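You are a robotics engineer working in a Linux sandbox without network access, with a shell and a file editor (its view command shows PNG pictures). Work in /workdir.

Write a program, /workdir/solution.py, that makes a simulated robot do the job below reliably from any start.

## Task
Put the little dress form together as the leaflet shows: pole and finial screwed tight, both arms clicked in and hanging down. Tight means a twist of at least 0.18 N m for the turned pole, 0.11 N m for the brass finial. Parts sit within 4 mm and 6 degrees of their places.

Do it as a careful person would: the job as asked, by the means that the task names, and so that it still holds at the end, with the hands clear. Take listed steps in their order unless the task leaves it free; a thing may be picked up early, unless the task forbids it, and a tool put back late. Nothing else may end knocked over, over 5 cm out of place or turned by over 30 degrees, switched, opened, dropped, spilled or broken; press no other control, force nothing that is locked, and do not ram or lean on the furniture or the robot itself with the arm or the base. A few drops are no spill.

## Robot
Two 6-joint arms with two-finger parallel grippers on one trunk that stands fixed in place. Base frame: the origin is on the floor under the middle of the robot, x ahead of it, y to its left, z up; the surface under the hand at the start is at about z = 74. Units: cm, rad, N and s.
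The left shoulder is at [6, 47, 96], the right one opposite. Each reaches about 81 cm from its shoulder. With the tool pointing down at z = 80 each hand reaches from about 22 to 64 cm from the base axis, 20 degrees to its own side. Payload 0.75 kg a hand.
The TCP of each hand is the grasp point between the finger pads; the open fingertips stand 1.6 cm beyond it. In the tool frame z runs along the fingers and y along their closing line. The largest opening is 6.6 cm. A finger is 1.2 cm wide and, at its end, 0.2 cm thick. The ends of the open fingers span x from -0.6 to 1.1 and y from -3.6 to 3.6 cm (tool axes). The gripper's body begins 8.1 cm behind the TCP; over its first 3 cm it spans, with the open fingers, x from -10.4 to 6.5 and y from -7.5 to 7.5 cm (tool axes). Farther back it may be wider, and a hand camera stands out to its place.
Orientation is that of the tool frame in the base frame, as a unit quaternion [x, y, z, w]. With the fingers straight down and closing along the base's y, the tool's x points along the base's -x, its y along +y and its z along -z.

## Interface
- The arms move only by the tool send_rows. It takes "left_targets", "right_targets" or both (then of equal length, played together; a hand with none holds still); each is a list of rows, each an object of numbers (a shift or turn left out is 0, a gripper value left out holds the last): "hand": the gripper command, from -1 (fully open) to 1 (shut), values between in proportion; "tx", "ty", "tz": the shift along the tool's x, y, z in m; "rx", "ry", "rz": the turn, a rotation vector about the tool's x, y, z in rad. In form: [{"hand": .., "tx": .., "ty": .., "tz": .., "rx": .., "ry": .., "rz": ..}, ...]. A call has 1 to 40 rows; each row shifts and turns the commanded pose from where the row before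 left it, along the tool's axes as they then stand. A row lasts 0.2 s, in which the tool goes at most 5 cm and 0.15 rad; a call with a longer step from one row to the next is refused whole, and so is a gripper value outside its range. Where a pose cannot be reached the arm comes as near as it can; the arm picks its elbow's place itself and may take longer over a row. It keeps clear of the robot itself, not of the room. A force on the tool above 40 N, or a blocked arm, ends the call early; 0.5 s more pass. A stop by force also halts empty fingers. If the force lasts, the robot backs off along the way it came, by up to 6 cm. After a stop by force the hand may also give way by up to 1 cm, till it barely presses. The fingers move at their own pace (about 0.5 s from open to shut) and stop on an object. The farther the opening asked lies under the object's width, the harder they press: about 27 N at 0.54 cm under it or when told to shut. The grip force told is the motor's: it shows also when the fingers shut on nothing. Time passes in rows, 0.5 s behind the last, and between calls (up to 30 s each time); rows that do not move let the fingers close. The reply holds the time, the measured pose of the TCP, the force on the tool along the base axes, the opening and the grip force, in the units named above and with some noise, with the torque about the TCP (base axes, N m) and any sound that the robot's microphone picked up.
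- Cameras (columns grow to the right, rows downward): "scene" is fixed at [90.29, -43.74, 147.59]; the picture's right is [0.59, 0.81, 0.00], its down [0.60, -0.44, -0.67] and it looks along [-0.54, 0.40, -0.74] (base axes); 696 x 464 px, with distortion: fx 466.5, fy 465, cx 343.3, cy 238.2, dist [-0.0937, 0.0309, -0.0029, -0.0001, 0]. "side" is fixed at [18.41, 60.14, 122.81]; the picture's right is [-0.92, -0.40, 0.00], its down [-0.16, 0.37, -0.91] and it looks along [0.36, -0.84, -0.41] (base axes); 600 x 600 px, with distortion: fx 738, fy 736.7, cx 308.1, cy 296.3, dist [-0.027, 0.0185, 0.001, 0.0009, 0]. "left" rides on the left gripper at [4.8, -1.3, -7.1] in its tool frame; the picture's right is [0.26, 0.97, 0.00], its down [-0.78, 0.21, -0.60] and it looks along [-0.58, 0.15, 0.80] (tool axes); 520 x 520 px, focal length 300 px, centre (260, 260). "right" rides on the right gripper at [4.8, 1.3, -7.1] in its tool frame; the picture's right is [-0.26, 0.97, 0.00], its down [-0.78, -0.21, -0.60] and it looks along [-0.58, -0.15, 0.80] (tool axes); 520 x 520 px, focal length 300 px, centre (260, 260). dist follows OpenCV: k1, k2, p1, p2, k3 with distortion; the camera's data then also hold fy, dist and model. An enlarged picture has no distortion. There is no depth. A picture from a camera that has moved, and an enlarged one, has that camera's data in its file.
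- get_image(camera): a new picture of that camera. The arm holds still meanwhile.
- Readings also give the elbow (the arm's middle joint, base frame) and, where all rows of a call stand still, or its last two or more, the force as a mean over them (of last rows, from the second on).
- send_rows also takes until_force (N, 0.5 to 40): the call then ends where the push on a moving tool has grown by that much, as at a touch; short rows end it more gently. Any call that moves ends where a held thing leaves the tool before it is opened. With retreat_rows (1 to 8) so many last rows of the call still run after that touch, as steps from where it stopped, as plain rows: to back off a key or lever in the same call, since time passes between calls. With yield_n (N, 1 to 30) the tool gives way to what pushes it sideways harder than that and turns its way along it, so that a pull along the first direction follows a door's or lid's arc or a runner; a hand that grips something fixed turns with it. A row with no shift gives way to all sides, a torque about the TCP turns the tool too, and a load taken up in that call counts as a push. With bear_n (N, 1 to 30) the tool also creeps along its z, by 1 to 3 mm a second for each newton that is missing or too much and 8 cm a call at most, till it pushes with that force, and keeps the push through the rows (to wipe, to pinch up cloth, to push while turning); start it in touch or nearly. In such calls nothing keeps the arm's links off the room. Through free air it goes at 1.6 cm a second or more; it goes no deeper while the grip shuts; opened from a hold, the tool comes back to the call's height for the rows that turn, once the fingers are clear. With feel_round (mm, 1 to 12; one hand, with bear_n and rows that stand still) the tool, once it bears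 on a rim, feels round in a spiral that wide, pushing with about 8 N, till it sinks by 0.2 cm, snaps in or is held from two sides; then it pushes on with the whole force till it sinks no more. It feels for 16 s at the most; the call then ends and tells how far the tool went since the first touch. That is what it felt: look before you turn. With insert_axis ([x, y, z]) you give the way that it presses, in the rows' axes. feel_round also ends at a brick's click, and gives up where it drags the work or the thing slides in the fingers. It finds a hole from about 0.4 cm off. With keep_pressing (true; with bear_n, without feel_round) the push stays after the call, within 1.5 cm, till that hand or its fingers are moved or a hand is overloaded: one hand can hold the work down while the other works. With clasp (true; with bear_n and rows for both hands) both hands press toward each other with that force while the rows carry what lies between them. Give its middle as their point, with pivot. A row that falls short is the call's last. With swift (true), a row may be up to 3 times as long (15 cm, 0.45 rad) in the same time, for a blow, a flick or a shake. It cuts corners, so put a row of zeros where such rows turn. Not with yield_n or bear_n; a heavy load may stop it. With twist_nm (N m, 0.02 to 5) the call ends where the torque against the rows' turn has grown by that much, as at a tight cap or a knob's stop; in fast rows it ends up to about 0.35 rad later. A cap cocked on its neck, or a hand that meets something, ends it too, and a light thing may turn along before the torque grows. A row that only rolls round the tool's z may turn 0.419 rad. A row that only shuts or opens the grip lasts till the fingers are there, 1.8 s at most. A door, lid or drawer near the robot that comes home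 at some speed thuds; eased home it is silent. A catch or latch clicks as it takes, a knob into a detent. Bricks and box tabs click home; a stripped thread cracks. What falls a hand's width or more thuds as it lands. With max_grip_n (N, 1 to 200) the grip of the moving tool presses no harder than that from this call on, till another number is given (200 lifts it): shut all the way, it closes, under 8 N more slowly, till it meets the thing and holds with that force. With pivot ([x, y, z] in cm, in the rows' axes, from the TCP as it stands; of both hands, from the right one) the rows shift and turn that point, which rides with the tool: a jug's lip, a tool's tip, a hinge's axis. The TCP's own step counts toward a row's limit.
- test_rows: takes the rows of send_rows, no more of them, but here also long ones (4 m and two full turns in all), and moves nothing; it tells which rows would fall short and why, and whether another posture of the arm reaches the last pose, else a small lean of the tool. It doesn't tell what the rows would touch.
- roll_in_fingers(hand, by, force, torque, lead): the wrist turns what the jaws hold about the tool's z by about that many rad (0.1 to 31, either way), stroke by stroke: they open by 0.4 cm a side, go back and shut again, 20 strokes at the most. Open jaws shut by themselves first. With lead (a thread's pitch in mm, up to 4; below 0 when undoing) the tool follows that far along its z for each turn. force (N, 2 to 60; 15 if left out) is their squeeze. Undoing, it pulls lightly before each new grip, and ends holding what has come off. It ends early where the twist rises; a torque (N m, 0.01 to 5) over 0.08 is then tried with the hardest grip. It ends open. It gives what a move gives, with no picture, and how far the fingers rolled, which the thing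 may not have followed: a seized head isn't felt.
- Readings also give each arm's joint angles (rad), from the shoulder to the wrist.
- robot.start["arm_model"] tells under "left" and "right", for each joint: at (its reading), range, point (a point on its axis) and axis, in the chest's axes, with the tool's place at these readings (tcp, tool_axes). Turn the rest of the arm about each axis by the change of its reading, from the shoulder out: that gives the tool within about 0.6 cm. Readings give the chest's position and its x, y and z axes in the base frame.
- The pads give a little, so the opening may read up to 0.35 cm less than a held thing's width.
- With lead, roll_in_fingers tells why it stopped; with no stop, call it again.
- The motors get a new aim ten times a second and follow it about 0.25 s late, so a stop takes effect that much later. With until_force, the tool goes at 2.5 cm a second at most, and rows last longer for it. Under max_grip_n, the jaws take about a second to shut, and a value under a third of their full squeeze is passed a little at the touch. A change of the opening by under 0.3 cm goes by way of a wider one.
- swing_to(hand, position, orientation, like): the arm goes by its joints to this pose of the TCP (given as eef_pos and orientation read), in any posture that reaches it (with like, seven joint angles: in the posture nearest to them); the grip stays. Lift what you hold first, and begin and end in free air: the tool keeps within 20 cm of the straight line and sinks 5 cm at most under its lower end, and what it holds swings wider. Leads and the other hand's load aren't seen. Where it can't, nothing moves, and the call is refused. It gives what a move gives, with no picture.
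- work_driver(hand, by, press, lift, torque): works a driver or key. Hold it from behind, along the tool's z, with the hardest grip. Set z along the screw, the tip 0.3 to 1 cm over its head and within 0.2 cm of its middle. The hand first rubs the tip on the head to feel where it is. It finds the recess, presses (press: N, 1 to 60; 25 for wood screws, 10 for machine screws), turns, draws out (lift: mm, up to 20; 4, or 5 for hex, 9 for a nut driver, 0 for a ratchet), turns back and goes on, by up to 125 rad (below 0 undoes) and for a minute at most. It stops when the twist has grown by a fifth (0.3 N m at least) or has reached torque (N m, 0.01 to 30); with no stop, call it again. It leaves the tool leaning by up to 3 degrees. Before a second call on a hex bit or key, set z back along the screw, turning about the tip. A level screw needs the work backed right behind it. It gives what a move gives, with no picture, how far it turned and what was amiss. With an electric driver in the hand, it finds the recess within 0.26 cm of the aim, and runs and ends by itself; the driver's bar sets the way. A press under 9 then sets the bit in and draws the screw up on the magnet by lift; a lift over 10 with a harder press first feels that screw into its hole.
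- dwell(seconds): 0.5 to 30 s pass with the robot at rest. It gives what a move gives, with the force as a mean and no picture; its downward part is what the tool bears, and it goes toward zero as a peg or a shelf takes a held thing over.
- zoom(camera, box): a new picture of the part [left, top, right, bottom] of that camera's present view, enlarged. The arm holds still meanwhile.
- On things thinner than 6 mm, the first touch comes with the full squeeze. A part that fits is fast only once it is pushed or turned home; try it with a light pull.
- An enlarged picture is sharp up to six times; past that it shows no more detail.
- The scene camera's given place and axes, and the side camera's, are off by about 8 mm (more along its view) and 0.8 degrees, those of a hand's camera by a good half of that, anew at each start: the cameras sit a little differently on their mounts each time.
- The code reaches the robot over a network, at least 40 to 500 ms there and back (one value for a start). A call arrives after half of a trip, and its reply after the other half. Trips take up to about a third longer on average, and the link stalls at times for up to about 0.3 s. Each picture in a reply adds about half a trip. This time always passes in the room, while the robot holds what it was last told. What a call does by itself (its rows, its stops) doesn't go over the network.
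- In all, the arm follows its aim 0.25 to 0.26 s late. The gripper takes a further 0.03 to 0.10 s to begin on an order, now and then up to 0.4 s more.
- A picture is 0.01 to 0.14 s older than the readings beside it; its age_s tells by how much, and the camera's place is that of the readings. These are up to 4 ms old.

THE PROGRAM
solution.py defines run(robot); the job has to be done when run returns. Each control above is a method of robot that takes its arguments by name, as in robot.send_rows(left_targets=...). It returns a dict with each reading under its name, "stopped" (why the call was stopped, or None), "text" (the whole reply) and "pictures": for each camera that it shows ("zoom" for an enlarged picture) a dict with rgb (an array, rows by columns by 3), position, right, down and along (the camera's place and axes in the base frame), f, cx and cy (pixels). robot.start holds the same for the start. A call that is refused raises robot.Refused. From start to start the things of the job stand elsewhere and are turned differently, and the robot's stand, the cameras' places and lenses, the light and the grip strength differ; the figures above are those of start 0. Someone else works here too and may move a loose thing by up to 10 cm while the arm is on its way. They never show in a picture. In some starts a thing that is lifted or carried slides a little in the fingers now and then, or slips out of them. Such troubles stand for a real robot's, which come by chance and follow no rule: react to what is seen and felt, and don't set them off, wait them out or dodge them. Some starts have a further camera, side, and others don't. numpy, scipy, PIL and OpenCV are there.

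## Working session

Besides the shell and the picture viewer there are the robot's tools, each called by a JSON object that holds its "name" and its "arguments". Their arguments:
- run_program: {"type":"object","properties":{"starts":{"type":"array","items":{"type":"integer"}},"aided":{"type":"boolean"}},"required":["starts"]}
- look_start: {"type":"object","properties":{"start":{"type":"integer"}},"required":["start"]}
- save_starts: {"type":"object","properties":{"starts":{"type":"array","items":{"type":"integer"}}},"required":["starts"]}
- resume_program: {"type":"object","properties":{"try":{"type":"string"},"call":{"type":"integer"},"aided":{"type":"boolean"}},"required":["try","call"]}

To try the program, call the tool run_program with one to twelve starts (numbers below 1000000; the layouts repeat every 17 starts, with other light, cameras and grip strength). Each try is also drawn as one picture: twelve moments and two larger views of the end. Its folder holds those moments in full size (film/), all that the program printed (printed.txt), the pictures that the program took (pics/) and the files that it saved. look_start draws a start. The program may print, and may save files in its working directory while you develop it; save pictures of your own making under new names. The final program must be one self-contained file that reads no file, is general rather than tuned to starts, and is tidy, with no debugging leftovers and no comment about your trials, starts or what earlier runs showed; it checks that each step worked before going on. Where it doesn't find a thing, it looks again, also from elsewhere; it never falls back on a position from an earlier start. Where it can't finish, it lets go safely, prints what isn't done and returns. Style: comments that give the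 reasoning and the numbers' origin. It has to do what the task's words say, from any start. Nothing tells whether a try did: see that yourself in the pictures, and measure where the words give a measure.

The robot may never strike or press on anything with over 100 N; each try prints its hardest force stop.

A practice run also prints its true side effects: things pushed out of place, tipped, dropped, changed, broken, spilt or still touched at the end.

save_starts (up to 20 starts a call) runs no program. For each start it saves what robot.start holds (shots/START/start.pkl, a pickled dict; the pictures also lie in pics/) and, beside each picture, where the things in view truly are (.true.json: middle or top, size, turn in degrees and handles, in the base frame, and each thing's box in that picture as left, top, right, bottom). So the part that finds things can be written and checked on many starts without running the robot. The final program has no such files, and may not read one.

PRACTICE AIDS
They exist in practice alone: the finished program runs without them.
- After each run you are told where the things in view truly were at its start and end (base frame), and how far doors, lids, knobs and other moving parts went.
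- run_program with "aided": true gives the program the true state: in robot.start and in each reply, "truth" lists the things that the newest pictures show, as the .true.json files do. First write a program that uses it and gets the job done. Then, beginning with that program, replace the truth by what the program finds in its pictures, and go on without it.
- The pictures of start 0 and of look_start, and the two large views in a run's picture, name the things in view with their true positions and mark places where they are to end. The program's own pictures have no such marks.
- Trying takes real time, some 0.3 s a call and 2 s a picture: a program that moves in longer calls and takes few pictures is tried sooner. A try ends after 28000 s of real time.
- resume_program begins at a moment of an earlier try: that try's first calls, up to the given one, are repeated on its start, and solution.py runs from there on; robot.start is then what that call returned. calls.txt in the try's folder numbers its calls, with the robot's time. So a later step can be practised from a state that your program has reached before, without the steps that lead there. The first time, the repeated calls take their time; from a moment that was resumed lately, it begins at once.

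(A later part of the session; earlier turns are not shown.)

```bash
cd /workdir && wc -l src/*.py dev/*.py && cat /tmp/mall.sh && ls runs | tail -8
```

```text
    10 src/00_head.py
   133 src/10_geometry.py
   148 src/20_solids.py
    36 src/25_shapes.py
   198 src/30_picture.py
   100 src/35_search.py
   118 src/40_belief.py
   287 src/50_hand.py
   329 src/60_room.py
   237 src/70_sight.py
   306 src/80_skills.py
   109 src/82_survey.py
   206 src/84_carrying.py
   126 src/85_fitting.py
    91 src/87_screwing.py
   122 src/89_hanging.py
   129 src/95_job.py
    54 dev/ba.py
    56 dev/ba2.py
    18 dev/base0.py
     9 dev/build.py
    17 dev/drops.py
    19 dev/e1.py
    18 dev/e2.py
    39 dev/e3.py
    28 dev/e4.py
    40 dev/e5.py
    26 dev/e6.py
    18 dev/e7.py
     8 dev/ed.py
    20 dev/h2.py
   153 dev/harness.py
    57 dev/kin.py
    13 dev/lib.py
     3 dev/mkdrops.py
   100 dev/mock.py
    25 dev/off.py
     7 dev/pics.py
    68 dev/rig.py
     8 dev/shapes0.py
    11 dev/sheet.py
    22 dev/t_arm.py
    29 dev/t_ba.py
    15 dev/t_cal.py
    38 dev/t_col.py
    35 dev/t_ekf.py
    34 dev/t_err.py
     8 dev/t_fk.py
    35 dev/t_fric.py
    17 dev/t_grip.py
    15 dev/t_prof.py
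    18 dev/t_roll.py
    22 dev/t_search.py
    33 dev/t_survey.py
    22 dev/t_torso.py
   134 dev/vis0.py
  3977 total
cd /workdir; export OMP_NUM_THREADS=1 OPENBLAS_NUM_THREADS=1
(python3 dev/mock.py ${A:-0 1 2 3 4 5 6 7 8} > /tmp/m1.txt 2>&1 &  python3 dev/mock.py ${B:-9 10 11 12 13 14 15 16} > /tmp/m2.txt 2>&1; wait)
cat /tmp/m1.txt /tmp/m2.txt | sed -e "s/ cpu [0-9]*\.[0-9]$//" -e "s/cost //; s/pitch /p/; s/    arrange /  /; s/[(')]//g; s/ -> .*//; s/left/L/; s/right/R/; s/  */ /g; s/\(iron\|pin\|turned\|brass\|linen\|neck\|padded\) //g; s/, \([LR]\)/ \1/; s/plan_work//; s/array//" | tr '\n' ';' | sed 's/START/\nS/g' | cut -c1-420; echo
035_start8
035_start9
036_start34
036_start36
036_start38
036_start39
036_start43
038_start43
```

```bash
cd /workdir && cp -r src /tmp/src_ctx5 && time bash /tmp/mall.sh
```

```text
S 0;  L, [35., 14., 74.], []; arm R 0.9 p90; arm R 0.8 p90; foot R 1.0 p30; shift foot R 1.0 p30; dish L 1.0 p20; pole L 0.5 p20; collar R 1.6 p40; arm R 0.9 p90; arm R 0.8 p90; torso R 1.4 p70; cap L 0.4 p10; finial L 0.5 p10; arm R 0.9 p90; arm R 0.8 p90; end t 809 calls 342 pics 103 cpu 12;
S 1;  L, [35., 14., 74.], []; arm R 0.9 p90; arm R 0.8 p90; foot L 0.0 p0; shift foot L 0.0 p0; dish L 0.5 p10; pole L 0.2 p10; collar R 1.9 p40; arm R 0.9 p90; arm R 0.8 p90; torso L 0.5 p50; cap L 2.6 p50; shift finial R 1.2 p0; finial L 0.5 p10; arm R 0.9 p90; arm R 0.8 p90; end t 809 calls 350 pics 106 cpu 18;
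S 2;  L, [36., 15., 74.], []; arm R 0.9 p90; arm R 0.8 p90; foot L 0.6 p10; shift foot L 0.6 p10; dish L 0.3 p0; pole L 1.0 p30; collar L 0.2 p0; arm R 0.9 p90; arm R 0.8 p90; torso L 0.3 p40; cap L 2.2 p40; shift finial R 1.2 p10; finial L 0.6 p10; arm R 0.9 p90; arm R 0.8 p90; end t 847 calls 359 pics 109 cpu 19;
S 3;  L, [35., 14., 74.], []; arm R 0.9 p90; arm R 0.8 p90; foot L 0.0 p0; shift foot L 0.0 p0; dish L 0.3 p0; pole R 1.1 p40; collar L 0.3 p10; arm R 0.9 p90; arm R 0.8 p90; torso L 0.3 p40; cap L 1.0 p30; shift finial R 1.2 p10; finial L 0.5 p10; arm R 0.9 p90; arm R 0.8 p90; end t 855 calls 356 pics 106 cpu 20;
S 4;  L, [37., 16., 74.], []; arm R 0.9 p90; arm R 0.9 p90; foot R 1.8 p40; shift foot R 1.8 p40; dish L 0.3 p0; pole L 1.0 p30; collar L 0.0 p0; arm R 0.9 p90; arm R 0.9 p90; torso L 0.2 p40; cap L 1.0 p30; shift finial R 1.1 p10; finial L 0.5 p10; arm R 0.9 p90; arm R 0.9 p90; end t 860 calls 358 pics 108 cpu 21;
S 5;  L, [32., 13., 74.], [dish]; shift dish L 0.7 p0; arm R 1.5 p100; shift arm R 1.3 p100; arm R 0.9 p90; foot L 1.4 p10; shift foot L 1.4 p10; dish L 0.3 p0; pole L 0.0 p0; collar L 0.5 p10; arm R 0.9 p90; arm R 1.5 p100; torso L 0.1 p20; cap L 0.6 p20; finial L 1.0 p20; arm R 0.9 p90; arm R 1.5 p100; end t 895 calls 376 pics 113 cpu 32;
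S 6;  L, [36., 15., 74.], [cap]; shift cap L 0.6 p0; arm R 1.0 p90; shift arm R 1.0 p100; arm R 0.9 p90; foot L 0.6 p10; shift foot L 0.6 p10; dish L 0.3 p0; pole L 0.5 p20; collar R 2.5 p40; arm R 0.9 p90; arm R 0.9 p90; torso L 0.2 p20; cap L 0.5 p10; finial L 0.7 p20; arm R 0.9 p90; arm R 0.9 p90; end t 857 calls 376 pics 113 cpu 24;
S 7;  L, [39., 18., 74.], []; arm R 0.9 p90; arm R 0.9 p90; shift foot R 2.2 p20; foot L 1.1 p30; shift foot L 1.1 p30; dish L 0.3 p0; pole L 0.2 p10; collar L 0.0 p0; arm R 0.9 p90; arm R 0.9 p90; torso L 1.0 p60; cap L 0.6 p20; shift finial R 2.2 p40; finial L 0.5 p10; arm R 0.9 p90; arm R 0.9 p90; end t 893 calls 381 pics 113 cpu 38;
S 8;  L, [32., 12., 74.], []; arm R 0.8 p90; arm R 0.8 p90; foot R 0.9 p20; shift foot R 0.9 p20; dish L 0.4 p0; pole R 0.7 p30; collar R 1.5 p40; arm R 0.8 p90; arm R 0.8 p90; torso L 1.0 p60; shift cap R 1.4 p20; cap L 0.8 p20; finial L 0.8 p10; arm R 0.8 p90; arm R 0.8 p90; end t 878 calls 357 pics 106 cpu 22;
S 9;  L, [38., 16., 74.], [cap]; shift cap L 0.6 p0; arm R 1.2 p100; shift arm R 2.6 p121; arm R 0.7 p90; foot L 1.0 p10; shift foot L 1.0 p10; dish L 0.3 p0; pole L 1.2 p40; collar L 0.1 p0; arm R 0.7 p90; arm R 1.2 p100; torso L 0.1 p20; cap L 0.5 p10; finial L 1.0 p30; arm R 0.7 p90; arm R 1.2 p100; end t 895 calls 380 pics 114 cpu 21;
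S 10;  L, [35., 14., 74.], [torso]; shift torso R 3.2 p50; arm R 0.9 p90; arm R 1.2 p100; foot L 1.0 p10; shift foot L 1.0 p10; dish L 0.3 p0; pole L 0.0 p0; collar L 0.3 p10; arm R 0.9 p90; arm R 1.2 p100; torso R 1.4 p70; cap L 0.5 p10; finial L 1.5 p40; arm R 0.9 p90; arm R 1.2 p100; end t 821 calls 355 pics 108 cpu 15;
S 11;  L, [35., 14., 74.], [cap]; shift cap L 0.8 p0; arm R 1.2 p100; TROUBLE 1, the foot no free way for the L arm [lay_arms_ready, g, arrange, g, shift, put_down, go, plan]; end t 74 calls 31 pics 8 cpu 15;
S 12;  L, [33., 12., 74.], [collar]; shift collar L 0.6 p0; shift arm R 0.7 p100; arm R 0.8 p90; shift arm R 2.7 p111; arm R 0.7 p90; foot L 0.0 p0; shift foot L 0.0 p0; dish L 0.3 p0; pole L 0.0 p0; collar L 0.0 p0; arm R 0.7 p90; arm R 0.8 p90; torso L 0.2 p20; cap L 0.6 p20; finial L 0.5 p10; arm R 0.7 p90; arm R 0.8 p90; end t 866 calls 391 pics 119 cpu 27;
S 13;  L, [34., 13., 74.], [dish]; shift dish L 0.7 p0; arm R 0.9 p90; arm R 0.8 p90; foot R 0.8 p20; shift foot R 0.8 p20; dish L 0.3 p0; pole R 1.5 p40; collar L 0.1 p0; arm R 0.9 p90; arm R 0.8 p90; torso L 0.5 p50; shift cap R 1.7 p20; cap L 0.5 p10; finial L 1.0 p20; arm R 0.9 p90; arm R 0.8 p90; end t 918 calls 380 pics 114 cpu 28;
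S 14;  L, [37., 16., 74.], []; arm R 0.9 p90; shift arm L 2.5 p110; arm R 0.8 p90; foot L 0.0 p0; shift foot L 0.0 p0; dish L 0.3 p0; pole L 0.4 p10; collar L 0.1 p0; arm R 0.8 p90; arm R 0.9 p90; torso L 0.2 p40; cap L 1.2 p20; shift finial R 2.1 p20; finial L 0.6 p10; arm R 0.8 p90; arm R 0.9 p90; end t 889 calls 377 pics 114 cpu 25;
S 15;  L, [35., 15., 74.], []; arm R 0.8 p90; shift arm R 1.6 p90; arm R 0.7 p90; foot R 1.3 p30; shift foot R 1.3 p30; dish L 1.0 p20; pole R 1.7 p40; collar L 0.2 p0; arm R 0.8 p90; arm R 0.7 p90; torso R 1.5 p70; cap L 0.3 p0; finial L 1.0 p30; arm R 0.8 p90; arm R 0.7 p90; end t 884 calls 362 pics 109 cpu 15;
S 16;  L, [35., 14., 74.], [finial]; shift finial L 0.6 p0; arm R 0.9 p90; arm R 1.2 p100; foot L 1.9 p20; shift foot L 1.9 p20; dish L 0.9 p20; pole L 1.2 p40; collar L 0.1 p0; arm R 0.9 p90; arm R 1.2 p100; torso L 0.3 p40; cap L 0.8 p20; finial L 0.5 p10; arm R 0.9 p90; arm R 1.2 p100; end t 877 calls 364 pics 109 cpu 19;

real	3m26.898s
user	6m11.054s
sys	0m0.626s
```

```bash
cd /workdir && cat src/00_head.py src/10_geometry.py src/20_solids.py src/25_shapes.py
```

```text
"""Put the little dress form together, in the leaflet's order."""
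import heapq
import itertools
import re
from collections import namedtuple

import cv2
import numpy as np
from scipy.spatial import ConvexHull
from scipy.spatial.transform import Rotation
# ---------------------------------------------------------------------------------------------
# Geometry and kinematics. Poses are 4x4 matrices, lengths cm, angles rad.
# ---------------------------------------------------------------------------------------------
UP = np.array([0.0, 0.0, 1.0])
DEG = np.pi / 180
TABLE_Z = 74.0


def unit(v):
    v = np.asarray(v, float)
    return v / (np.linalg.norm(v, axis=-1, keepdims=True) + 1e-12)


def about(axis, angle):
    """Rotation matrices about coordinate axis 0, 1 or 2; angle may be an array."""
    angle = np.asarray(angle, float)
    i, j = (axis + 1) % 3, (axis + 2) % 3
    R = np.zeros(angle.shape + (3, 3))
    R[..., axis, axis] = 1
    R[..., i, i] = R[..., j, j] = np.cos(angle)
    R[..., j, i] = np.sin(angle)
    R[..., i, j] = -np.sin(angle)
    return R


def turn(vector):
    return cv2.Rodrigues(np.asarray(vector, float))[0]


def turn_of(R):
    return Rotation.from_matrix(R).as_rotvec()


def turn_between(a, b):
    """The smallest rotation that takes direction a to direction b."""
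    axis = np.cross(a, b)
    return turn(unit(axis) * np.arctan2(np.linalg.norm(axis), np.dot(a, b)))


def angle_between(a, b):
    return np.arctan2(np.linalg.norm(np.cross(a, b)), np.dot(a, b))


def heading(v):
    return np.arctan2(v[1], v[0])


def level(azimuth):
    return np.array([np.cos(azimuth), np.sin(azimuth), 0.0])


def frame(p=(0, 0, 0), R=np.eye(3)):
    T = np.zeros(np.shape(R)[:-2] + (4, 4))
    T[..., :3, :3], T[..., :3, 3], T[..., 3, 3] = R, p, 1
    return T


def inverse(T):
    return frame(-T[:3, 3] @ T[:3, :3], T[:3, :3].T)


def carry(T, points):
    """Points given in frame T, expressed in T's parent frame."""
    return np.asarray(points, float) @ T[:3, :3].T + T[:3, 3]


def shifted(T, shift):
    return frame(T[:3, 3] + shift, T[:3, :3])


def nudged(T, twist):
    """T shifted by twist[:3] and turned about its own origin by twist[3:], in parent axes."""
    return frame(T[:3, 3] + twist[:3], turn(twist[3:]) @ T[:3, :3])


def twist_between(A, B):
    return np.r_[B[:3, 3] - A[:3, 3], turn_of(B[:3, :3] @ A[:3, :3].T)]


def screws(axes, origin, point):
    """Twists (as columns) at `point` for unit shifts along, then turns about, three axes."""
    return np.block([[axes, np.cross(axes.T, point - origin).T], [np.zeros((3, 3)), axes]])


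# Link lengths as robot.start["arm_model"] gives them. The upper arm is cranked (30 by 6 cm).
UPPER_ARM, CRANK, FOREARM, HAND = 30.587, 0.1959, 30.004, 19.975
TOOL_AXES = np.array([[0, 0, 1.0], [0, 1, 0], [-1, 0, 0]])
SHOULDER = {"left": np.array([6, 47, 96.0]), "right": np.array([6, -47, 96.0])}
MIRROR = {"left": np.array([-1, 1, 1, -1, 1, -1.0]), "right": np.ones(6)}
JOINT_LOW = np.array([-3.054, -1.815, 0.035, -3.054, -1.832, -3.054])
JOINT_HIGH = np.array([3.054, 1.221, 3.106, 3.054, 2.199, 3.054])


def chain(shoulder, q):
    """Tool pose, elbow, wrist and the six joint axes; q may be a stack of postures."""
    q = np.moveaxis(np.asarray(q, float), -1, 0)
    waist = about(2, q[0])
    elbow = shoulder + (waist @ about(1, q[1] + CRANK))[..., 2] * UPPER_ARM
    forearm = waist @ about(1, q[1] + q[2] - np.pi / 2)
    wrist = elbow + forearm[..., 0] * FOREARM
    rolled = forearm @ about(0, q[3])
    R = rolled @ about(1, q[4]) @ about(0, q[5]) @ TOOL_AXES
    axes = [waist[..., 2], waist[..., 1], waist[..., 1], forearm[..., 0], rolled[..., 1], R[..., 2]]
    return frame(wrist + R[..., 2] * HAND, R), elbow, wrist, axes


def jacobian(shoulder, q, point=None):
    T, elbow, wrist, axes = chain(shoulder, q)
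    point = T[:3, 3] if point is None else point
    origins = np.array([shoulder, shoulder, elbow, wrist, wrist, wrist])
    return np.vstack([np.cross(axes, point - origins).T, np.transpose(axes)])


def solve_arm(shoulder, T):
    """Both elbow-up postures (wrist bent down, wrist bent up) for a tool pose, or none."""
    R = T[:3, :3]
    w = T[:3, 3] - R[:, 2] * HAND - shoulder
    d = np.linalg.norm(w)
    if not 5 < d < UPPER_ARM + FOREARM:
        return []
    q0 = heading(w)
    q1 = (np.arctan2(np.hypot(w[0], w[1]), w[2]) - CRANK
          - np.arccos((UPPER_ARM ** 2 + d * d - FOREARM ** 2) / (2 * UPPER_ARM * d)))
    q2 = np.pi + CRANK - np.arccos((UPPER_ARM ** 2 + FOREARM ** 2 - d * d) / (2 * UPPER_ARM * FOREARM))
    M = (about(2, q0) @ about(1, q1 + q2 - np.pi / 2)).T @ R @ TOOL_AXES.T
    bend = np.arccos(np.clip(M[0, 0], -1, 1))
    return [np.array([q0, q1, q2, np.arctan2(s * M[1, 0], -s * M[2, 0]), s * bend,
                      np.arctan2(s * M[0, 1], s * M[0, 2])]) for s in (1, -1)]


def tool_axes(azimuth, pitch=0.0, roll=0.0):
    """Fingers leaning from straight down toward `azimuth`; at roll 0 the camera trails below."""
    return about(2, azimuth) @ about(1, np.pi / 2 - pitch) @ about(0, roll) @ TOOL_AXES
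# ---------------------------------------------------------------------------------------------
# Solids: what edges they show to a camera and what they hide
# ---------------------------------------------------------------------------------------------
OUTLINE, CREASE, TAPE = 0, 1, 2


def section_terms(phi):
    """Terms of a cross-section's radius. The last is the torso's bust, on the -y side."""
    off_front = np.abs((phi + 1.5 * np.pi) % (2 * np.pi) - np.pi)
    return np.stack([np.ones_like(phi), np.sin(phi), np.cos(2 * phi), np.sin(3 * phi),
                     np.cos(4 * phi), np.exp(-((off_front - 0.42) / 0.33) ** 2)], -1)


class Lathe:
    """A solid round its z axis. Profile rows run up the outside and down a bore:
    (height, kind of edge there, radius, further terms of an unround section)."""
    CELLS = 50  # per cm, in the table that tells inside from outside

    def __init__(self, colour, profile, pose=np.eye(4)):
        self.colour, self.pose = colour, pose
        rows = np.array([list(row) + [0] * (8 - len(row)) for row in profile], float)
        self.z, self.kind, self.radius = rows[:, 0], rows[:, 1], rows[:, 2:]
        self.round = not self.radius[:, 1:].any()
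        self.floor = self.z.min() - 0.1
        corners = np.c_[self.radius[:, 0], self.z - self.floor] * self.CELLS
        table = np.zeros(corners.max(0).astype(int)[::-1] + 8, np.uint8)
        corners[self.radius[:, 0] == 0, 0] = -5
        cv2.fillPoly(table, [np.round(corners * 16).astype(np.int32)], 1, shift=4)
        # Shrunk a little, so that a point on the surface does not hide itself.
        self.inside = cv2.erode(table, np.ones((5, 5), np.uint8))
        self.middle = UP * (self.z.min() + self.z.max()) / 2
        self.reach = np.hypot(np.abs(self.radius).sum(1), self.z - self.middle[2]).max()
        self.run = np.r_[0, np.cumsum(np.hypot(np.diff(self.z), np.diff(self.radius[:, 0])))]

    def surface(self, k, phi):
        """Point, tangent round the axis and tangent along the profile at row k (fractional)."""
        i = np.clip(k.astype(int), 0, len(self.z) - 2)
        rise, growth = np.diff(self.z)[i], np.diff(self.radius, axis=0)[i]
        terms = self.radius[i] + growth * (k - i)[:, None]
        if self.round:
            r, r_phi, r_k = terms[:, 0], 0 * k, growth[:, 0]
        else:
            basis = section_terms(phi)
            r, r_k = (terms * basis).sum(1), (growth * basis).sum(1)
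            r_phi = ((terms * section_terms(phi + 1e-3)).sum(1) - r) / 1e-3
        c, s = np.cos(phi), np.sin(phi)
        return (np.c_[r * c, r * s, self.z[i] + rise * (k - i)],
                np.c_[r_phi * c - r * s, r_phi * s + r * c, 0 * k], np.c_[r_k * c, r_k * s, rise])

    def facing(self, k, phi, eye):
        point, round_axis, along = self.surface(k, phi)
        return (unit(np.cross(round_axis, along)) * unit(eye - point)).sum(1)

    def edge_spots(self, eye, gap):
        """(k, phi, kind, runs along the profile) of edges seen from eye, about gap apart."""
        last = len(self.z) - 1
        rings = [i for i in range(last) if self.radius[i, 0] > 0]
        counts = [max(8, int(2 * np.pi * self.radius[i, 0] / gap)) for i in rings]
        k = np.repeat(rings, counts).astype(float)
        phi = np.concatenate([(np.arange(n) + i % 2 / 2) * 2 * np.pi / n for i, n in zip(rings, counts)])
        below, above = (self.facing((k + d) % last, phi, eye) for d in (-1e-3, 1e-3))
        kind = np.where(below * above < 0, OUTLINE, self.kind[k.astype(int)])
        shown = (below * above < 0) | ((kind > 0) & (np.minimum(below, above) > 0.25 * (kind == TAPE)))
        # Between the rings the outline lies where the surface turns away from the eye.
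        steps = np.interp(np.arange(gap / 2, self.run[-1], gap), self.run, np.arange(last + 1))
        around = np.linspace(0, 2 * np.pi, 37)
        f = self.facing(np.repeat(steps, 37), np.tile(around, len(steps)), eye).reshape(-1, 37)
        i, j = np.nonzero(f[:, :-1] * f[:, 1:] < 0)
        limb = around[j] + around[1] * f[i, j] / (f[i, j] - f[i, j + 1])
        return (np.r_[k[shown], steps[i]], np.r_[phi[shown], limb], np.r_[kind[shown], 0 * i],
                np.r_[np.zeros(shown.sum(), bool), np.ones(len(i), bool)])

    def edges(self, eye, gap):
        k, phi, kind, lengthwise = self.edge_spots(carry(inverse(self.pose), eye), gap)
        point, round_axis, along = self.surface(k, phi)
        tangent = unit(np.where(lengthwise[:, None], along, round_axis))
        return carry(self.pose, point), tangent @ self.pose[:3, :3].T, kind

    def skin(self, eye, count=60):
        """Points spread over the side that faces the eye."""
        fine = np.linspace(0, len(self.z) - 1, 200)
        area = np.cumsum(np.gradient(np.interp(fine, np.arange(len(self.z)), self.run))
                         * np.interp(fine, np.arange(len(self.z)), self.radius[:, 0]) + 1e-9)
        k = np.interp((np.arange(count) + 0.5) / count * area[-1], area, fine)
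        phi = np.arange(count) * 2.39996  # the golden angle spreads them evenly
        front = self.facing(k, phi, carry(inverse(self.pose), eye)) > 0.35
        return carry(self.pose, self.surface(k[front], phi[front])[0])

    def hides(self, points, eye):
        back = inverse(self.pose)
        points, eye = carry(back, points), carry(back, eye)
        ray = unit(eye - points)
        nearest = ((self.middle - points) * ray).sum(1)
        half = np.sqrt(np.maximum(self.reach ** 2 + nearest ** 2 - ((self.middle - points) ** 2).sum(1), 0))
        start = np.maximum(nearest - half, 0.03)
        end = np.minimum(nearest + half, np.linalg.norm(eye - points, axis=1))
        hit = end > start
        if hit.any():
            t = start[hit, None] + (end - start)[hit, None] * np.linspace(0, 1, 50) ** 1.5
            x, y, z = np.moveaxis(points[hit, None] + ray[hit, None] * t[..., None], -1, 0)
            r = np.hypot(x, y)
            if not self.round:
                terms = np.stack([np.interp(z, self.z[1:-1], c[1:-1]) for c in self.radius.T], -1)
                r *= terms[..., 0] / (terms * section_terms(np.arctan2(y, x))).sum(-1)
            rows, columns = self.inside.shape
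            hit[hit] = self.inside[np.clip(np.rint((z - self.floor) * self.CELLS).astype(int), 0, rows - 1),
                                   np.minimum(np.rint(r * self.CELLS).astype(int), columns - 1)].any(1)
        return hit


class Block:
    """A convex solid given by its corners."""

    def __init__(self, corners):
        self.corners = np.array(corners, float)
        hull = ConvexHull(self.corners)
        self.planes = np.unique(hull.equations.round(4), axis=0)
        ridges = {tuple(sorted(pair)) for face in hull.simplices for pair in itertools.combinations(face, 2)}
        self.shell = np.vstack([np.linspace(a, b, int(np.linalg.norm(a - b) / 2.5) + 2)
                                for a, b in self.corners[np.array(list(ridges))]])
        self.shell = np.unique(self.shell.round(2), axis=0)

    def distance(self, points):
        """A lower bound of the distance from the solid; negative inside."""
        return (points @ self.planes[:, :3].T + self.planes[:, 3]).max(-1)

    def hides(self, points, eye, margin=0.08):
        a = points @ self.planes[:, :3].T + self.planes[:, 3] - margin
        b = self.planes[:, :3] @ eye + self.planes[:, 3] - margin
        crossing = a / np.where(a == b, 1, a - b)
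        enter, leave = np.where(a > 0, crossing, 0).max(1), np.where(b > 0, crossing, 1).min(1)
        return (enter < leave) & ~((a > 0) & (b > 0)).any(1)


def box(x, y, z):
    return Block(list(itertools.product(x, y, z)))


def hidden(points, eye, screens):
    """Which points lie behind one of the screens, each a (pose, solids) pair."""
    out = np.zeros(len(points), bool)
    for pose, solids in screens:
        back = inverse(pose)
        local, local_eye = carry(back, points), carry(back, eye)
        for solid in solids:
            if not out.all():
                out[~out] = solid.hides(local[~out], local_eye)
    return out
# The parts, measured from enlarged pictures. Each has its origin in the middle of its underside,
# but for the padded arm: its origin is where the peg leaves the washer, the peg runs along x.
FOOT = [Lathe("iron", [(0, 0, 0), (0, 0, 5.484), (0.402, 0, 5.476), (0.512, 0, 5.405), (1.27, 0, 2.697),
                       (1.851, 0, 1.715), (2.2, 1, 1.7), (2.2, 0, 0)]),
        Lathe("steel", [(2.2, 0, 0), (2.2, 1, 0.29), (3.864, 0, 0.29), (4, 0, 0.19), (4, 0, 0)])]
DISH = [Lathe("brass", [(0, 0, 0.39), (0, 0, 2.362), (0.308, 0, 2.781), (1.42, 1, 2.784), (1.42, 1, 2.634),
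                        (0.632, 1, 2.536), (0.424, 1, 0.339), (0, 0, 0.39)])]
POLE = [Lathe("wood", [(0, 0, 0), (0, 0, 1.368), (0.6, 0, 1.38), (1.12, 0, 0.9), (1.618, 0, 0.891),
                       (2.889, 0, 1.304), (3.593, 0, 1.283), (4.238, 0, 1.235), (5.212, 0, 0.906),
                       (5.86, 0, 0.79), (6.15, 0, 1.17), (6.45, 1, 1.19), (6.5, 0, 0)]),
        Lathe("steel", [(6.5, 0, 0), (6.5, 1, 0.5), (12.178, 0, 0.495), (12.6, 0, 0.294), (12.6, 0, 0)])]
COLLAR = [Lathe("brass", [(0, 0, 0.55), (0, 0, 1.354), (0.14, 0, 1.51), (1.221, 1, 1.504), (1.375, 1, 1.356),
                          (1.38, 1, 0.62), (1.271, 1, 0.54), (0, 0, 0.55)])]
CAP = [Lathe("wood", [(0, 0, 0.3), (0, 0, 1.374), (0.136, 0, 1.527), (0.854, 0, 1.532), (0.998, 0, 1.163),
                      (1.004, 1, 0.279), (0, 0, 0.3)])]
FINIAL = [Lathe("brass", [(0, 0, 0), (0, 0, 0.831), (0.237, 0, 0.848), (0.633, 0, 0.601), (0.993, 0, 0.638),
                          (1.42, 0, 1.136), (2.337, 0, 1.206), (3.063, 0, 0.515), (3.584, 0, 0.102), (3.6, 0, 0)])]
SOCKET = np.array([5.0, 0.1, 15.48])  # mouth of the hole in the shoulder on the torso's +x side
TORSO = [Lathe("linen", [(0, 0, 0), (0, 0, 3.83, 0.08, 0.58, 0, 0.07), (1.2, 0, 3.95, 0.1, 0.6, 0, 0.07),
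                         (2.56, 2, 4.03, 0.12, 0.61, 0.01, 0.07), (4.2, 0, 3.62, 0.13, 0.58, 0, 0.06),
                         (6.0, 0, 3.03, 0.08, 0.48, 0, 0.06), (7.72, 2, 2.59, 0, 0.35, 0, 0.04),
                         (9.4, 0, 2.77, -0.06, 0.37, 0, 0.04), (11, 0, 3.07, -0.17, 0.42, -0.05, 0, 0.22),
                         (12.46, 2, 3.31, -0.2, 0.53, -0.07, 0.03, 0.75), (14, 0, 3.25, -0.24, 0.61, 0, 0, 0.09),
                         (15.6, 0, 2.92, 0.03, 0.88, 0.09, 0.11), (16.8, 0, 2.5, 0.25, 1.01, 0.13, 0.26),
                         (17.6, 0, 1.87, 0.15, 0.55, 0.08, 0.08), (18.38, 2, 1.4, 0.1, 0.01),
                         (20, 1, 1.31, 0, 0.01), (20, 0, 0)]),
         Lathe("brass", [(20, 0, 0), (20, 1, 0.235), (21.81, 0, 0.235), (21.9, 0, 0.16), (21.9, 0, 0)])]
TORSO += [Lathe("wood", [(3.6, 0, 0.31), (3.92, 0, 1.045), (4.92, 1, 1.05), (5, 0, 0.97), (5, 0, 0.44),
                         (4.87, 1, 0.31), (3.6, 0, 0.31)], frame(SOCKET * [0, 1, 1], about(1, s * np.pi / 2)))
          for s in (1, -1)]
ARM = [Lathe("linen", [(-14.55, 0, 0), (-14.52, 0, 0.22), (-14.3, 0, 0.5), (-13.84, 0, 0.63), (-7, 0, 0.87),
                       (0, 0, 1.08), (0.51, 0, 0.95), (0.82, 0, 0.69), (1, 0, 0.3), (1, 0, 0)],
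             frame((-1.11, 0, 0.4), about(1, 0.074))),
       Lathe("wood", [(-0.6, 0, 0), (-0.6, 0, 0.95), (0, 1, 0.95), (0, 0, 0)], frame(R=about(1, np.pi / 2))),
       Lathe("brass", [(0, 0, 0), (0, 1, 0.295), (0.74, 0, 0.29), (0.98, 0, 0.15), (0.98, 0, 0)],
             frame(R=about(1, np.pi / 2)))]
```

```bash
cd /workdir && cat src/40_belief.py src/50_hand.py
```

```text
# ---------------------------------------------------------------------------------------------
# Belief: one Kalman filter over the arms' errors, the cameras' mounts and the parts' poses
# ---------------------------------------------------------------------------------------------
class Belief:
    """Holds the joint covariance. Each node keeps its own estimate and takes corrections."""

    def __init__(self):
        self.covariance, self.nodes = np.zeros((0, 0)), []

    def add(self, node, sd):
        node.belief, node.slot = self, len(self.covariance) + np.arange(len(sd))
        self.covariance = np.pad(self.covariance, (0, len(sd)))
        self.nodes.append(node)
        self.forget(node.slot, sd)

    def forget(self, slot, sd):
        self.covariance[slot], self.covariance[:, slot] = 0, 0
        self.loosen(slot, sd)

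    def loosen(self, slot, sd):
        self.covariance[slot, slot] += np.square(sd)

    def save(self):
        return self.covariance.copy(), [dict(vars(node)) for node in self.nodes]

    def restore(self, saved):
        self.covariance = saved[0].copy()
        for node, state in zip(self.nodes, saved[1]):
            vars(node).update(state)

    def blank(self):
        return np.zeros((6, len(self.covariance)))

    def spread(self, H):
        return H @ self.covariance @ H.T

    def update(self, H, information, evidence):
        """Take in a measurement of H @ state, given in information form (may be singular)."""
        PH = self.covariance @ H.T
        gain = PH @ np.linalg.inv(np.eye(len(H)) + information @ H @ PH)
        self.covariance -= gain @ information @ PH.T
        self.covariance = (self.covariance + self.covariance.T) / 2
        change = gain @ evidence
        for node in self.nodes:
            node.correct(change[node.slot])


class Linkage:
    """Where an arm's tool truly is. The readings are off by joint offsets (the task's 2 to 6
    degrees) and by the place of the arm's base; a small wandering error covers the rest."""
    SD = np.r_[0.03, 0.02, 0.02, 0.05, 0.04, 0.04, [0.5] * 3, 0.007, 0.007, 1e-4]
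    WANDER_SD = np.r_[[0.07] * 3, [0.003] * 3]

    def __init__(self, belief, side):
        self.shoulder, self.joints = SHOULDER[side], np.zeros(6)
        self.errors = np.zeros(18)  # joint offsets, twist of the base, wandering twist of the tool
        belief.add(self, np.r_[self.SD, self.WANDER_SD])

    def correct(self, change):
        self.errors = self.errors + change

    def base(self):
        return nudged(frame(self.shoulder), self.errors[6:12]) @ frame(-self.shoulder)

    def tool(self, q):
        T = self.base() @ chain(self.shoulder, q + self.errors[:6])[0]
        return frame(T[..., :3, 3] + self.errors[12:15], turn(self.errors[15:]) @ T[..., :3, :3])

    def postures(self, T):
        """The joint readings at which the tool truly is at T."""
        T = inverse(self.base()) @ nudged(T, -self.errors[12:])
        return [q - self.errors[:6] for q in solve_arm(self.shoulder, T)]

    @property
    def pose(self):
        return self.tool(self.joints)

    def sensitivity(self, point):
        H = self.belief.blank()
        H[:, self.slot] = np.hstack([jacobian(self.shoulder, self.joints + self.errors[:6], point),
                                     screws(np.eye(3), self.shoulder, point),
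                                     screws(np.eye(3), self.pose[:3, 3], point)])
        return H

    def moved_to(self, q):
        """The wandering error fades with the way that the joints have gone."""
        keep = np.exp(-np.abs(q - self.joints).sum() / 0.8)
        self.joints, slot = q, self.slot[12:]
        self.errors[12:] *= keep
        self.belief.covariance[slot] *= keep
        self.belief.covariance[:, slot] *= keep
        self.belief.loosen(slot, self.WANDER_SD * np.sqrt(1 - keep ** 2))


class Body:
    """A camera or a part. It rides on a parent (an arm or a part), or stands in the room."""

    def __init__(self, belief, parent, local, sd):
        self.parent, self.local = parent, local
        belief.add(self, sd)

    def correct(self, change):
        self.local = nudged(self.local, change)

    @property
    def pose(self):
        return self.local if self.parent is None else self.parent.pose @ self.local

    def sensitivity(self, point):
        H = self.belief.blank() if self.parent is None else self.parent.sensitivity(point)
        axes = np.eye(3) if self.parent is None else self.parent.pose[:3, :3]
        H[:, self.slot] = screws(axes, self.pose[:3, 3], point)
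        return H

    def put(self, parent, pose, sd):
        """Start afresh at this pose in the room, from now on riding on parent."""
        self.parent, self.local = parent, pose if parent is None else inverse(parent.pose) @ pose
        self.belief.forget(self.slot, sd)
# ---------------------------------------------------------------------------------------------
# One arm with its gripper: readings, rows, and moves that make up for the joints' friction
# ---------------------------------------------------------------------------------------------
OPEN = 6.6
TIP = 1.6  # the fingertips stand this far beyond the TCP


class Trouble(Exception):
    """A step did not work out as planned."""


class Link:
    """The robot's controls. Notes what the microphone picks up, and makes a refusal a Trouble."""

    def __init__(self, robot):
        self.robot, self.start, self.sounds = robot, robot.start, []

    def __getattr__(self, control):
        def call(**arguments):
            try:
                reply = getattr(self.robot, control)(**arguments)
            except self.robot.Refused as refusal:
                raise Trouble(f"{control} was refused: {refusal}")
            self.sounds += re.findall("snap|click|pop|crack", str(reply.get("heard")))
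            return reply
        return call


def finger(side):
    """A finger at no opening. Rows: z, half width, and the inner and outer face's y."""
    sections = [(TIP, 0.65, 0, 0.2), (-1, 1.5, 0.15, 1.25), (-4.5, 2.7, 0.45, 2.4), (-6, 3.3, 0.55, 2.7),
                (-8.7, 2.4, 0.65, 2.7)]
    return Block([(x, side * y, z) for z, half, *faces in sections for x in (-half, half) for y in faces])


FINGERS = {side: finger(side) for side in (1, -1)}
# The jaws' rail, the motor housing, the camera, and the bracket on the side opposite the camera.
PALM = [box((-3.4, 3.4), (-7.5, 7.5), (-12, -8.1)), box((-3.2, 3.2), (-3.2, 3.2), (-23, -12)),
        box((3, 6.9), (-3.2, 3.2), (-11.5, -7.1)), box((-12, -3), (-2.7, 2.7), (-16.5, -10.5))]


def roomy(q):
    """How far the arm is from meeting itself: the wrist its own column or upper arm, and the
    bracket on the gripper the forearm."""
    tool, elbow, wrist, _ = chain(np.zeros(3), q)
    forearm = np.einsum("...i,...ij->...j", unit(elbow - wrist), tool[..., :3, :3])
    corners = np.array([[-12, y, HAND - 16.5] for y in (-2.7, 0, 2.7)])
    along = np.maximum(forearm @ corners.T, 0)
    bracket = np.sqrt((corners ** 2).sum(1) - along ** 2).min(-1) - 2.5
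    column = np.maximum(np.linalg.norm(wrist[..., :2], axis=-1) - 12, wrist[..., 2] - 20)
    return np.minimum(bracket, np.minimum(column, np.linalg.norm(wrist, axis=-1) - 16))


def strain(q):
    """The shoulder's torque (N m) with the iron foot in the hand: weights times their levers."""
    tool, elbow, wrist, _ = chain(np.zeros(3), q)
    return sum(weight * np.linalg.norm(point[..., :2], axis=-1) / 100
               for weight, point in ((8.1, elbow), (7.7, wrist), (10.5, tool[..., :3, 3])))


class Camera(Body):
    def __init__(self, belief, parent, local, sd, name, robot):
        super().__init__(belief, parent, local, sd)
        self.name, self.lens = name, View(robot.start["pictures"][name])

    def preview(self, pose=None):
        """A view that serves to tell where things would show."""
        self.lens.pose = self.pose if pose is None else pose
        return self.lens


class Hand:
    """Friction leaves each joint free play: it stands still while its command is within BAND
    (measured by reversing each joint) and trails by half of that while it moves. So commands lead
    by that half. A steady sag does not matter: `command` is reckoned anew from each joint that moved."""
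    BAND = np.array([9, 17, 13, 3, 4, 8]) * 1e-3
    STIFFNESS = np.array([43, 265, 227, 78, 37, 10.4]) * 100  # N cm per rad, from force against lag
    GRAIN = 6e-4  # a change of a joint below this is not worth asking for
    REVERSAL = np.array([1.2, 2, 2, 4, 3, 4]) * 1e-3  # and below this not worth crossing the band for
    STRAIGHT = 0.22  # a wrist bent by less is too near its singular posture

    def __init__(self, robot, belief, side):
        self.robot, self.side, self.shoulder = robot, side, SHOULDER[side]
        self.linkage = Linkage(belief, side)
        self.read(robot.start)
        self.command, self.way = self.joints, np.zeros(6)
        self.shut, self.held, self.way_out, self.taken_from = False, None, None, None
        self.strength = 11.8  # N m; the shoulder stalls at about 12.5, though it holds and lowers more
        self.mount = inverse(self.read_pose) @ camera_pose(robot.start["pictures"][side])
        self.camera = Camera(belief, self.linkage, self.mount, [0.35] * 3 + [0.007] * 3, side, robot)

    @property
    def joints(self):
        return self.linkage.joints

    @property
    def pose(self):
        return self.linkage.pose

    def read(self, reply):
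        name = self.side + "_"
        self.gap, self.grip_force = reply[name + "finger_gap"], reply[name + "grasp_force"]
        self.force, self.moment = np.array(reply[name + "wrist_force"]), np.array(reply[name + "moment"])
        self.read_pose = frame(reply[name + "eef_pos"], Rotation.from_quat(reply[name + "orientation"]).as_matrix())
        self.locate(self.read_pose, np.delete(reply[name + "joint angles"], 2) * MIRROR[self.side], 7e-4)

    def locate(self, pose, q, q_sd):
        """Joint angles from the tool's pose, which is read more finely than they are."""
        sd = np.repeat([0.015, 7e-4], 3)
        J = jacobian(self.shoulder, q) / sd[:, None]
        error = twist_between(chain(self.shoulder, q)[0], pose) / sd
        self.linkage.moved_to(q + np.linalg.solve(J.T @ J + np.eye(6) / q_sd ** 2, J.T @ error))

    def solids(self, pose=None, gap=None):
        """The gripper as (pose, solids) pairs."""
        pose, gap = self.pose if pose is None else pose, self.gap if gap is None else gap
        return [(pose, PALM)] + [(pose @ frame((0, side * gap / 2, 0)), [f]) for side, f in FINGERS.items()]

    def postures(self, pose, spare=0.06):
        """Joint readings that bring the tool to pose, clear of the limits, the nearest first."""
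        fit = [q for q in self.linkage.postures(pose)
               if (q > JOINT_LOW + spare).all() and (q < JOINT_HIGH - spare).all()
               and q[2] > 0.3 + 2 * spare and abs(q[4]) > self.STRAIGHT / 2 + 2 * spare and roomy(q) > 15 * spare]
        return sorted(fit, key=lambda q: np.abs(q - self.joints).sum())

    def posture(self, pose, near=None, spare=0.01):
        """The posture for a pose that lies on the same branch as the present one."""
        near = self.joints if near is None else near
        for q in self.postures(pose, spare):
            if np.abs(q - near).max() < 1.2:
                return q
        raise Trouble(f"the {self.side} arm does not reach there")

    def rows(self, commands, gap=None):
        poses = chain(self.shoulder, np.array([self.command, *commands]))[0]
        rows = []
        for before, after in zip(poses, poses[1:]):
            step = inverse(before) @ after
            rows.append(dict(zip(("tx", "ty", "tz", "rx", "ry", "rz"),
                                 map(float, np.r_[step[:3, 3] / 100, turn_of(step[:3, :3])]))))
        if gap is not None:
            rows[0]["hand"], self.shut = 1 - 2 * gap / OPEN, False
        return rows

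    def send(self, rows, **options):
        for first in range(0, len(rows), 40):
            reply = self.robot.send_rows(**{self.side + "_targets": rows[first:first + 40]}, **options)
            self.read(reply)
            if reply["stopped"]:
                break
        return reply

    def follow(self, path, rest=2, gap=None):
        """Run through the postures of path, a row each, then put the commands back into the
        middle of the bands so that the joints stop creeping. Returns what is left to go."""
        start = q = self.joints
        commands, way = [], np.zeros(6)
        for goal in path:
            moving = np.abs(goal - q) > self.GRAIN
            way = np.where(moving, np.sign(goal - q), way)
            q = np.where(moving, goal, q)
            if not commands:
                commands.append(start + way * self.BAND / 2)
            commands.append(q + way * self.BAND / 2)
        reply = self.send(self.rows(commands + commands[-1:] * rest + [q], gap))
        left = q - self.joints
        stuck = np.abs(self.joints - start) < self.GRAIN
        self.command, self.way = np.where(stuck, q, self.joints), np.zeros(6)
        if reply["stopped"]:
            self.command = self.joints
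            raise Trouble(f"the {self.side} arm was stopped: {reply['stopped']}")
        return left

    def travel(self, waypoints, gap=None):
        """Go through postures on straight lines of the joints, easing off at each corner."""
        path, q, speed = [], self.joints, 3.5 if self.held is None else 2.5
        for goal in waypoints:
            if q[4] * goal[4] < 0:
                # Rows cannot tell the robot which way to pass a straight wrist; a swing can.
                edge = np.sign(q[4]) * self.STRAIGHT
                before, after = (q + (goal - q) * np.clip((q[4] - e) / (q[4] - goal[4]), 0, 1) for e in (edge, -edge))
                self.follow(path + self.eased(q, before, speed), 1, gap)
                self.swing(after)
                path, q = [], self.joints
            path += self.eased(q, goal, speed)
            q = goal
        self.follow(path, 3, gap)

    def eased(self, q, goal, speed):
        """Rows may be 5 cm and 0.15 rad long; the eased line is pi/2 faster in its middle."""
        poses = chain(self.shoulder, np.linspace(q, goal, 30))[0]
        length = max(np.linalg.norm(np.diff(poses[:, :3, 3], axis=0), axis=1).max() * 29 / speed,
                     np.linalg.norm(np.diff(poses[:, :3, :3], axis=0), axis=(1, 2)).max() * 29 / 0.18,
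                     np.abs(goal - q).max() / 0.16)
        count = int(length * np.pi / 2) + 1
        return [q + (goal - q) * (1 - np.cos(np.pi * i / count)) / 2 for i in range(1, count + 1)]

    def swing(self, q):
        pose = chain(self.shoulder, q)[0]
        self.read(self.robot.swing_to(hand=self.side, position=pose[:3, 3].tolist(),
                                      orientation=Rotation.from_matrix(pose[:3, :3]).as_quat().tolist(),
                                      like=np.insert(q * MIRROR[self.side], 2, 0).tolist()))
        self.command, self.way = self.joints, np.zeros(6)

    def line(self, goal, pace):
        """Postures along the straight line of the tool to goal, pace cm apart."""
        start, path = self.pose, [self.joints]
        twist = twist_between(start, goal)
        count = int(max(np.linalg.norm(twist[:3]) / pace, np.linalg.norm(twist[3:]) / 0.08)) + 1
        for i in range(1, count + 1):
            path.append(self.posture(nudged(start, twist * i / count), path[-1]))
        return path[1:]

    def glide(self, goal, pace=1.0):
        self.follow(self.line(goal, pace))
        return twist_between(self.pose, goal)

    def settle(self, goal, within=0.07, tries=4, lever=0.0):
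        """Bring the tool to goal in free air, judged at `lever` cm beyond the TCP. The robot's
        aims scatter by about 0.5 mm, so this is partly a matter of trying again."""
        point = np.array([0, 0, lever])
        for attempt in range(tries + 1):
            off = max(np.linalg.norm(carry(goal, point) - carry(self.pose, point)),
                      5 * np.linalg.norm(twist_between(self.pose, goal)[3:]))
            if off < within or attempt == tries:
                return off
            self.glide(goal)

    def feed(self, goal, axis=None, gain=0.5):
        """One row to goal, and the joints stay at the edges of their bands: the steadiest way to
        make a short move. Only a share of the last error is made up, since about half of it is
        scatter; none along `axis`, where it may come from a touch. Returns what is left to go."""
        expected = self.command - self.way * self.BAND / 2
        error = self.joints - expected
        if axis is not None:
            J = jacobian(self.shoulder, self.joints)
            error -= np.linalg.solve(J, np.r_[axis, 0, 0, 0]) * (axis @ J[:3] @ error)
        error *= np.where(self.way == 0, np.sign(gain), gain)
        step = self.posture(goal) - expected - error
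        way = np.where(np.abs(step) > self.REVERSAL, np.sign(step), self.way)
        moves = step * way > 0
        self.command = self.command + moves * error
        command = self.command + moves * step + (way - self.way) * self.BAND / 2
        if self.send(self.rows([command]) + [{}])["stopped"]:
            self.command, self.way = self.joints, np.zeros(6)
            raise Trouble(f"the {self.side} arm met something hard")
        self.command, self.way = command, way
        return twist_between(self.pose, goal)[:3]

    def push(self, goal, force, step=0.3, gain=0.0):
        """Go on to goal in steps; True if the push grows by `force` first. While all joints keep
        going one way their friction is steady, and the force reads to about 1 N."""
        axis = unit(goal[:3, 3] - self.pose[:3, 3])
        ahead = (goal[:3, 3] - self.linkage.tool(self.command - self.way * self.BAND / 2)[:3, 3]) @ axis
        left, free = (goal[:3, 3] - self.pose[:3, 3]) @ axis, self.force @ axis
        while left > step / 2:
            ahead -= step
            lag = self.feed(shifted(goal, -axis * ahead), axis, gain) @ axis
            before, left = left, ahead + lag
            if free - self.force @ axis > force or lag > 1 + force / 5:
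                return True
            if before - left > step / 2:
                free = (free + self.force @ axis) / 2
        return False

    def roll(self, angle, **options):
        """Turn the last joint alone; rows that do only that may be 0.419 rad long."""
        count = int(abs(angle) / 0.41) + 1
        stopped = self.send([{"rz": float(angle / count)}] * count, **options)["stopped"]
        self.command = self.command + [0, 0, 0, 0, 0, angle]
        if stopped:
            self.command, self.way = self.joints, np.zeros(6)
        return stopped

    def lean(self, force, point):
        """The change of the command that makes the arm press with this force at the point."""
        return jacobian(self.shoulder, self.joints, point)[:3].T @ force / self.STIFFNESS

    def relax(self):
        """Stop pushing."""
        q = self.joints
        self.send(self.rows([q]))
        self.command, self.way = q, np.zeros(6)

    def grip(self, gap, force=200):
        self.shut = gap == 0
        self.send([{"hand": float(1 - 2 * min(gap, OPEN) / OPEN)}], max_grip_n=force)
```

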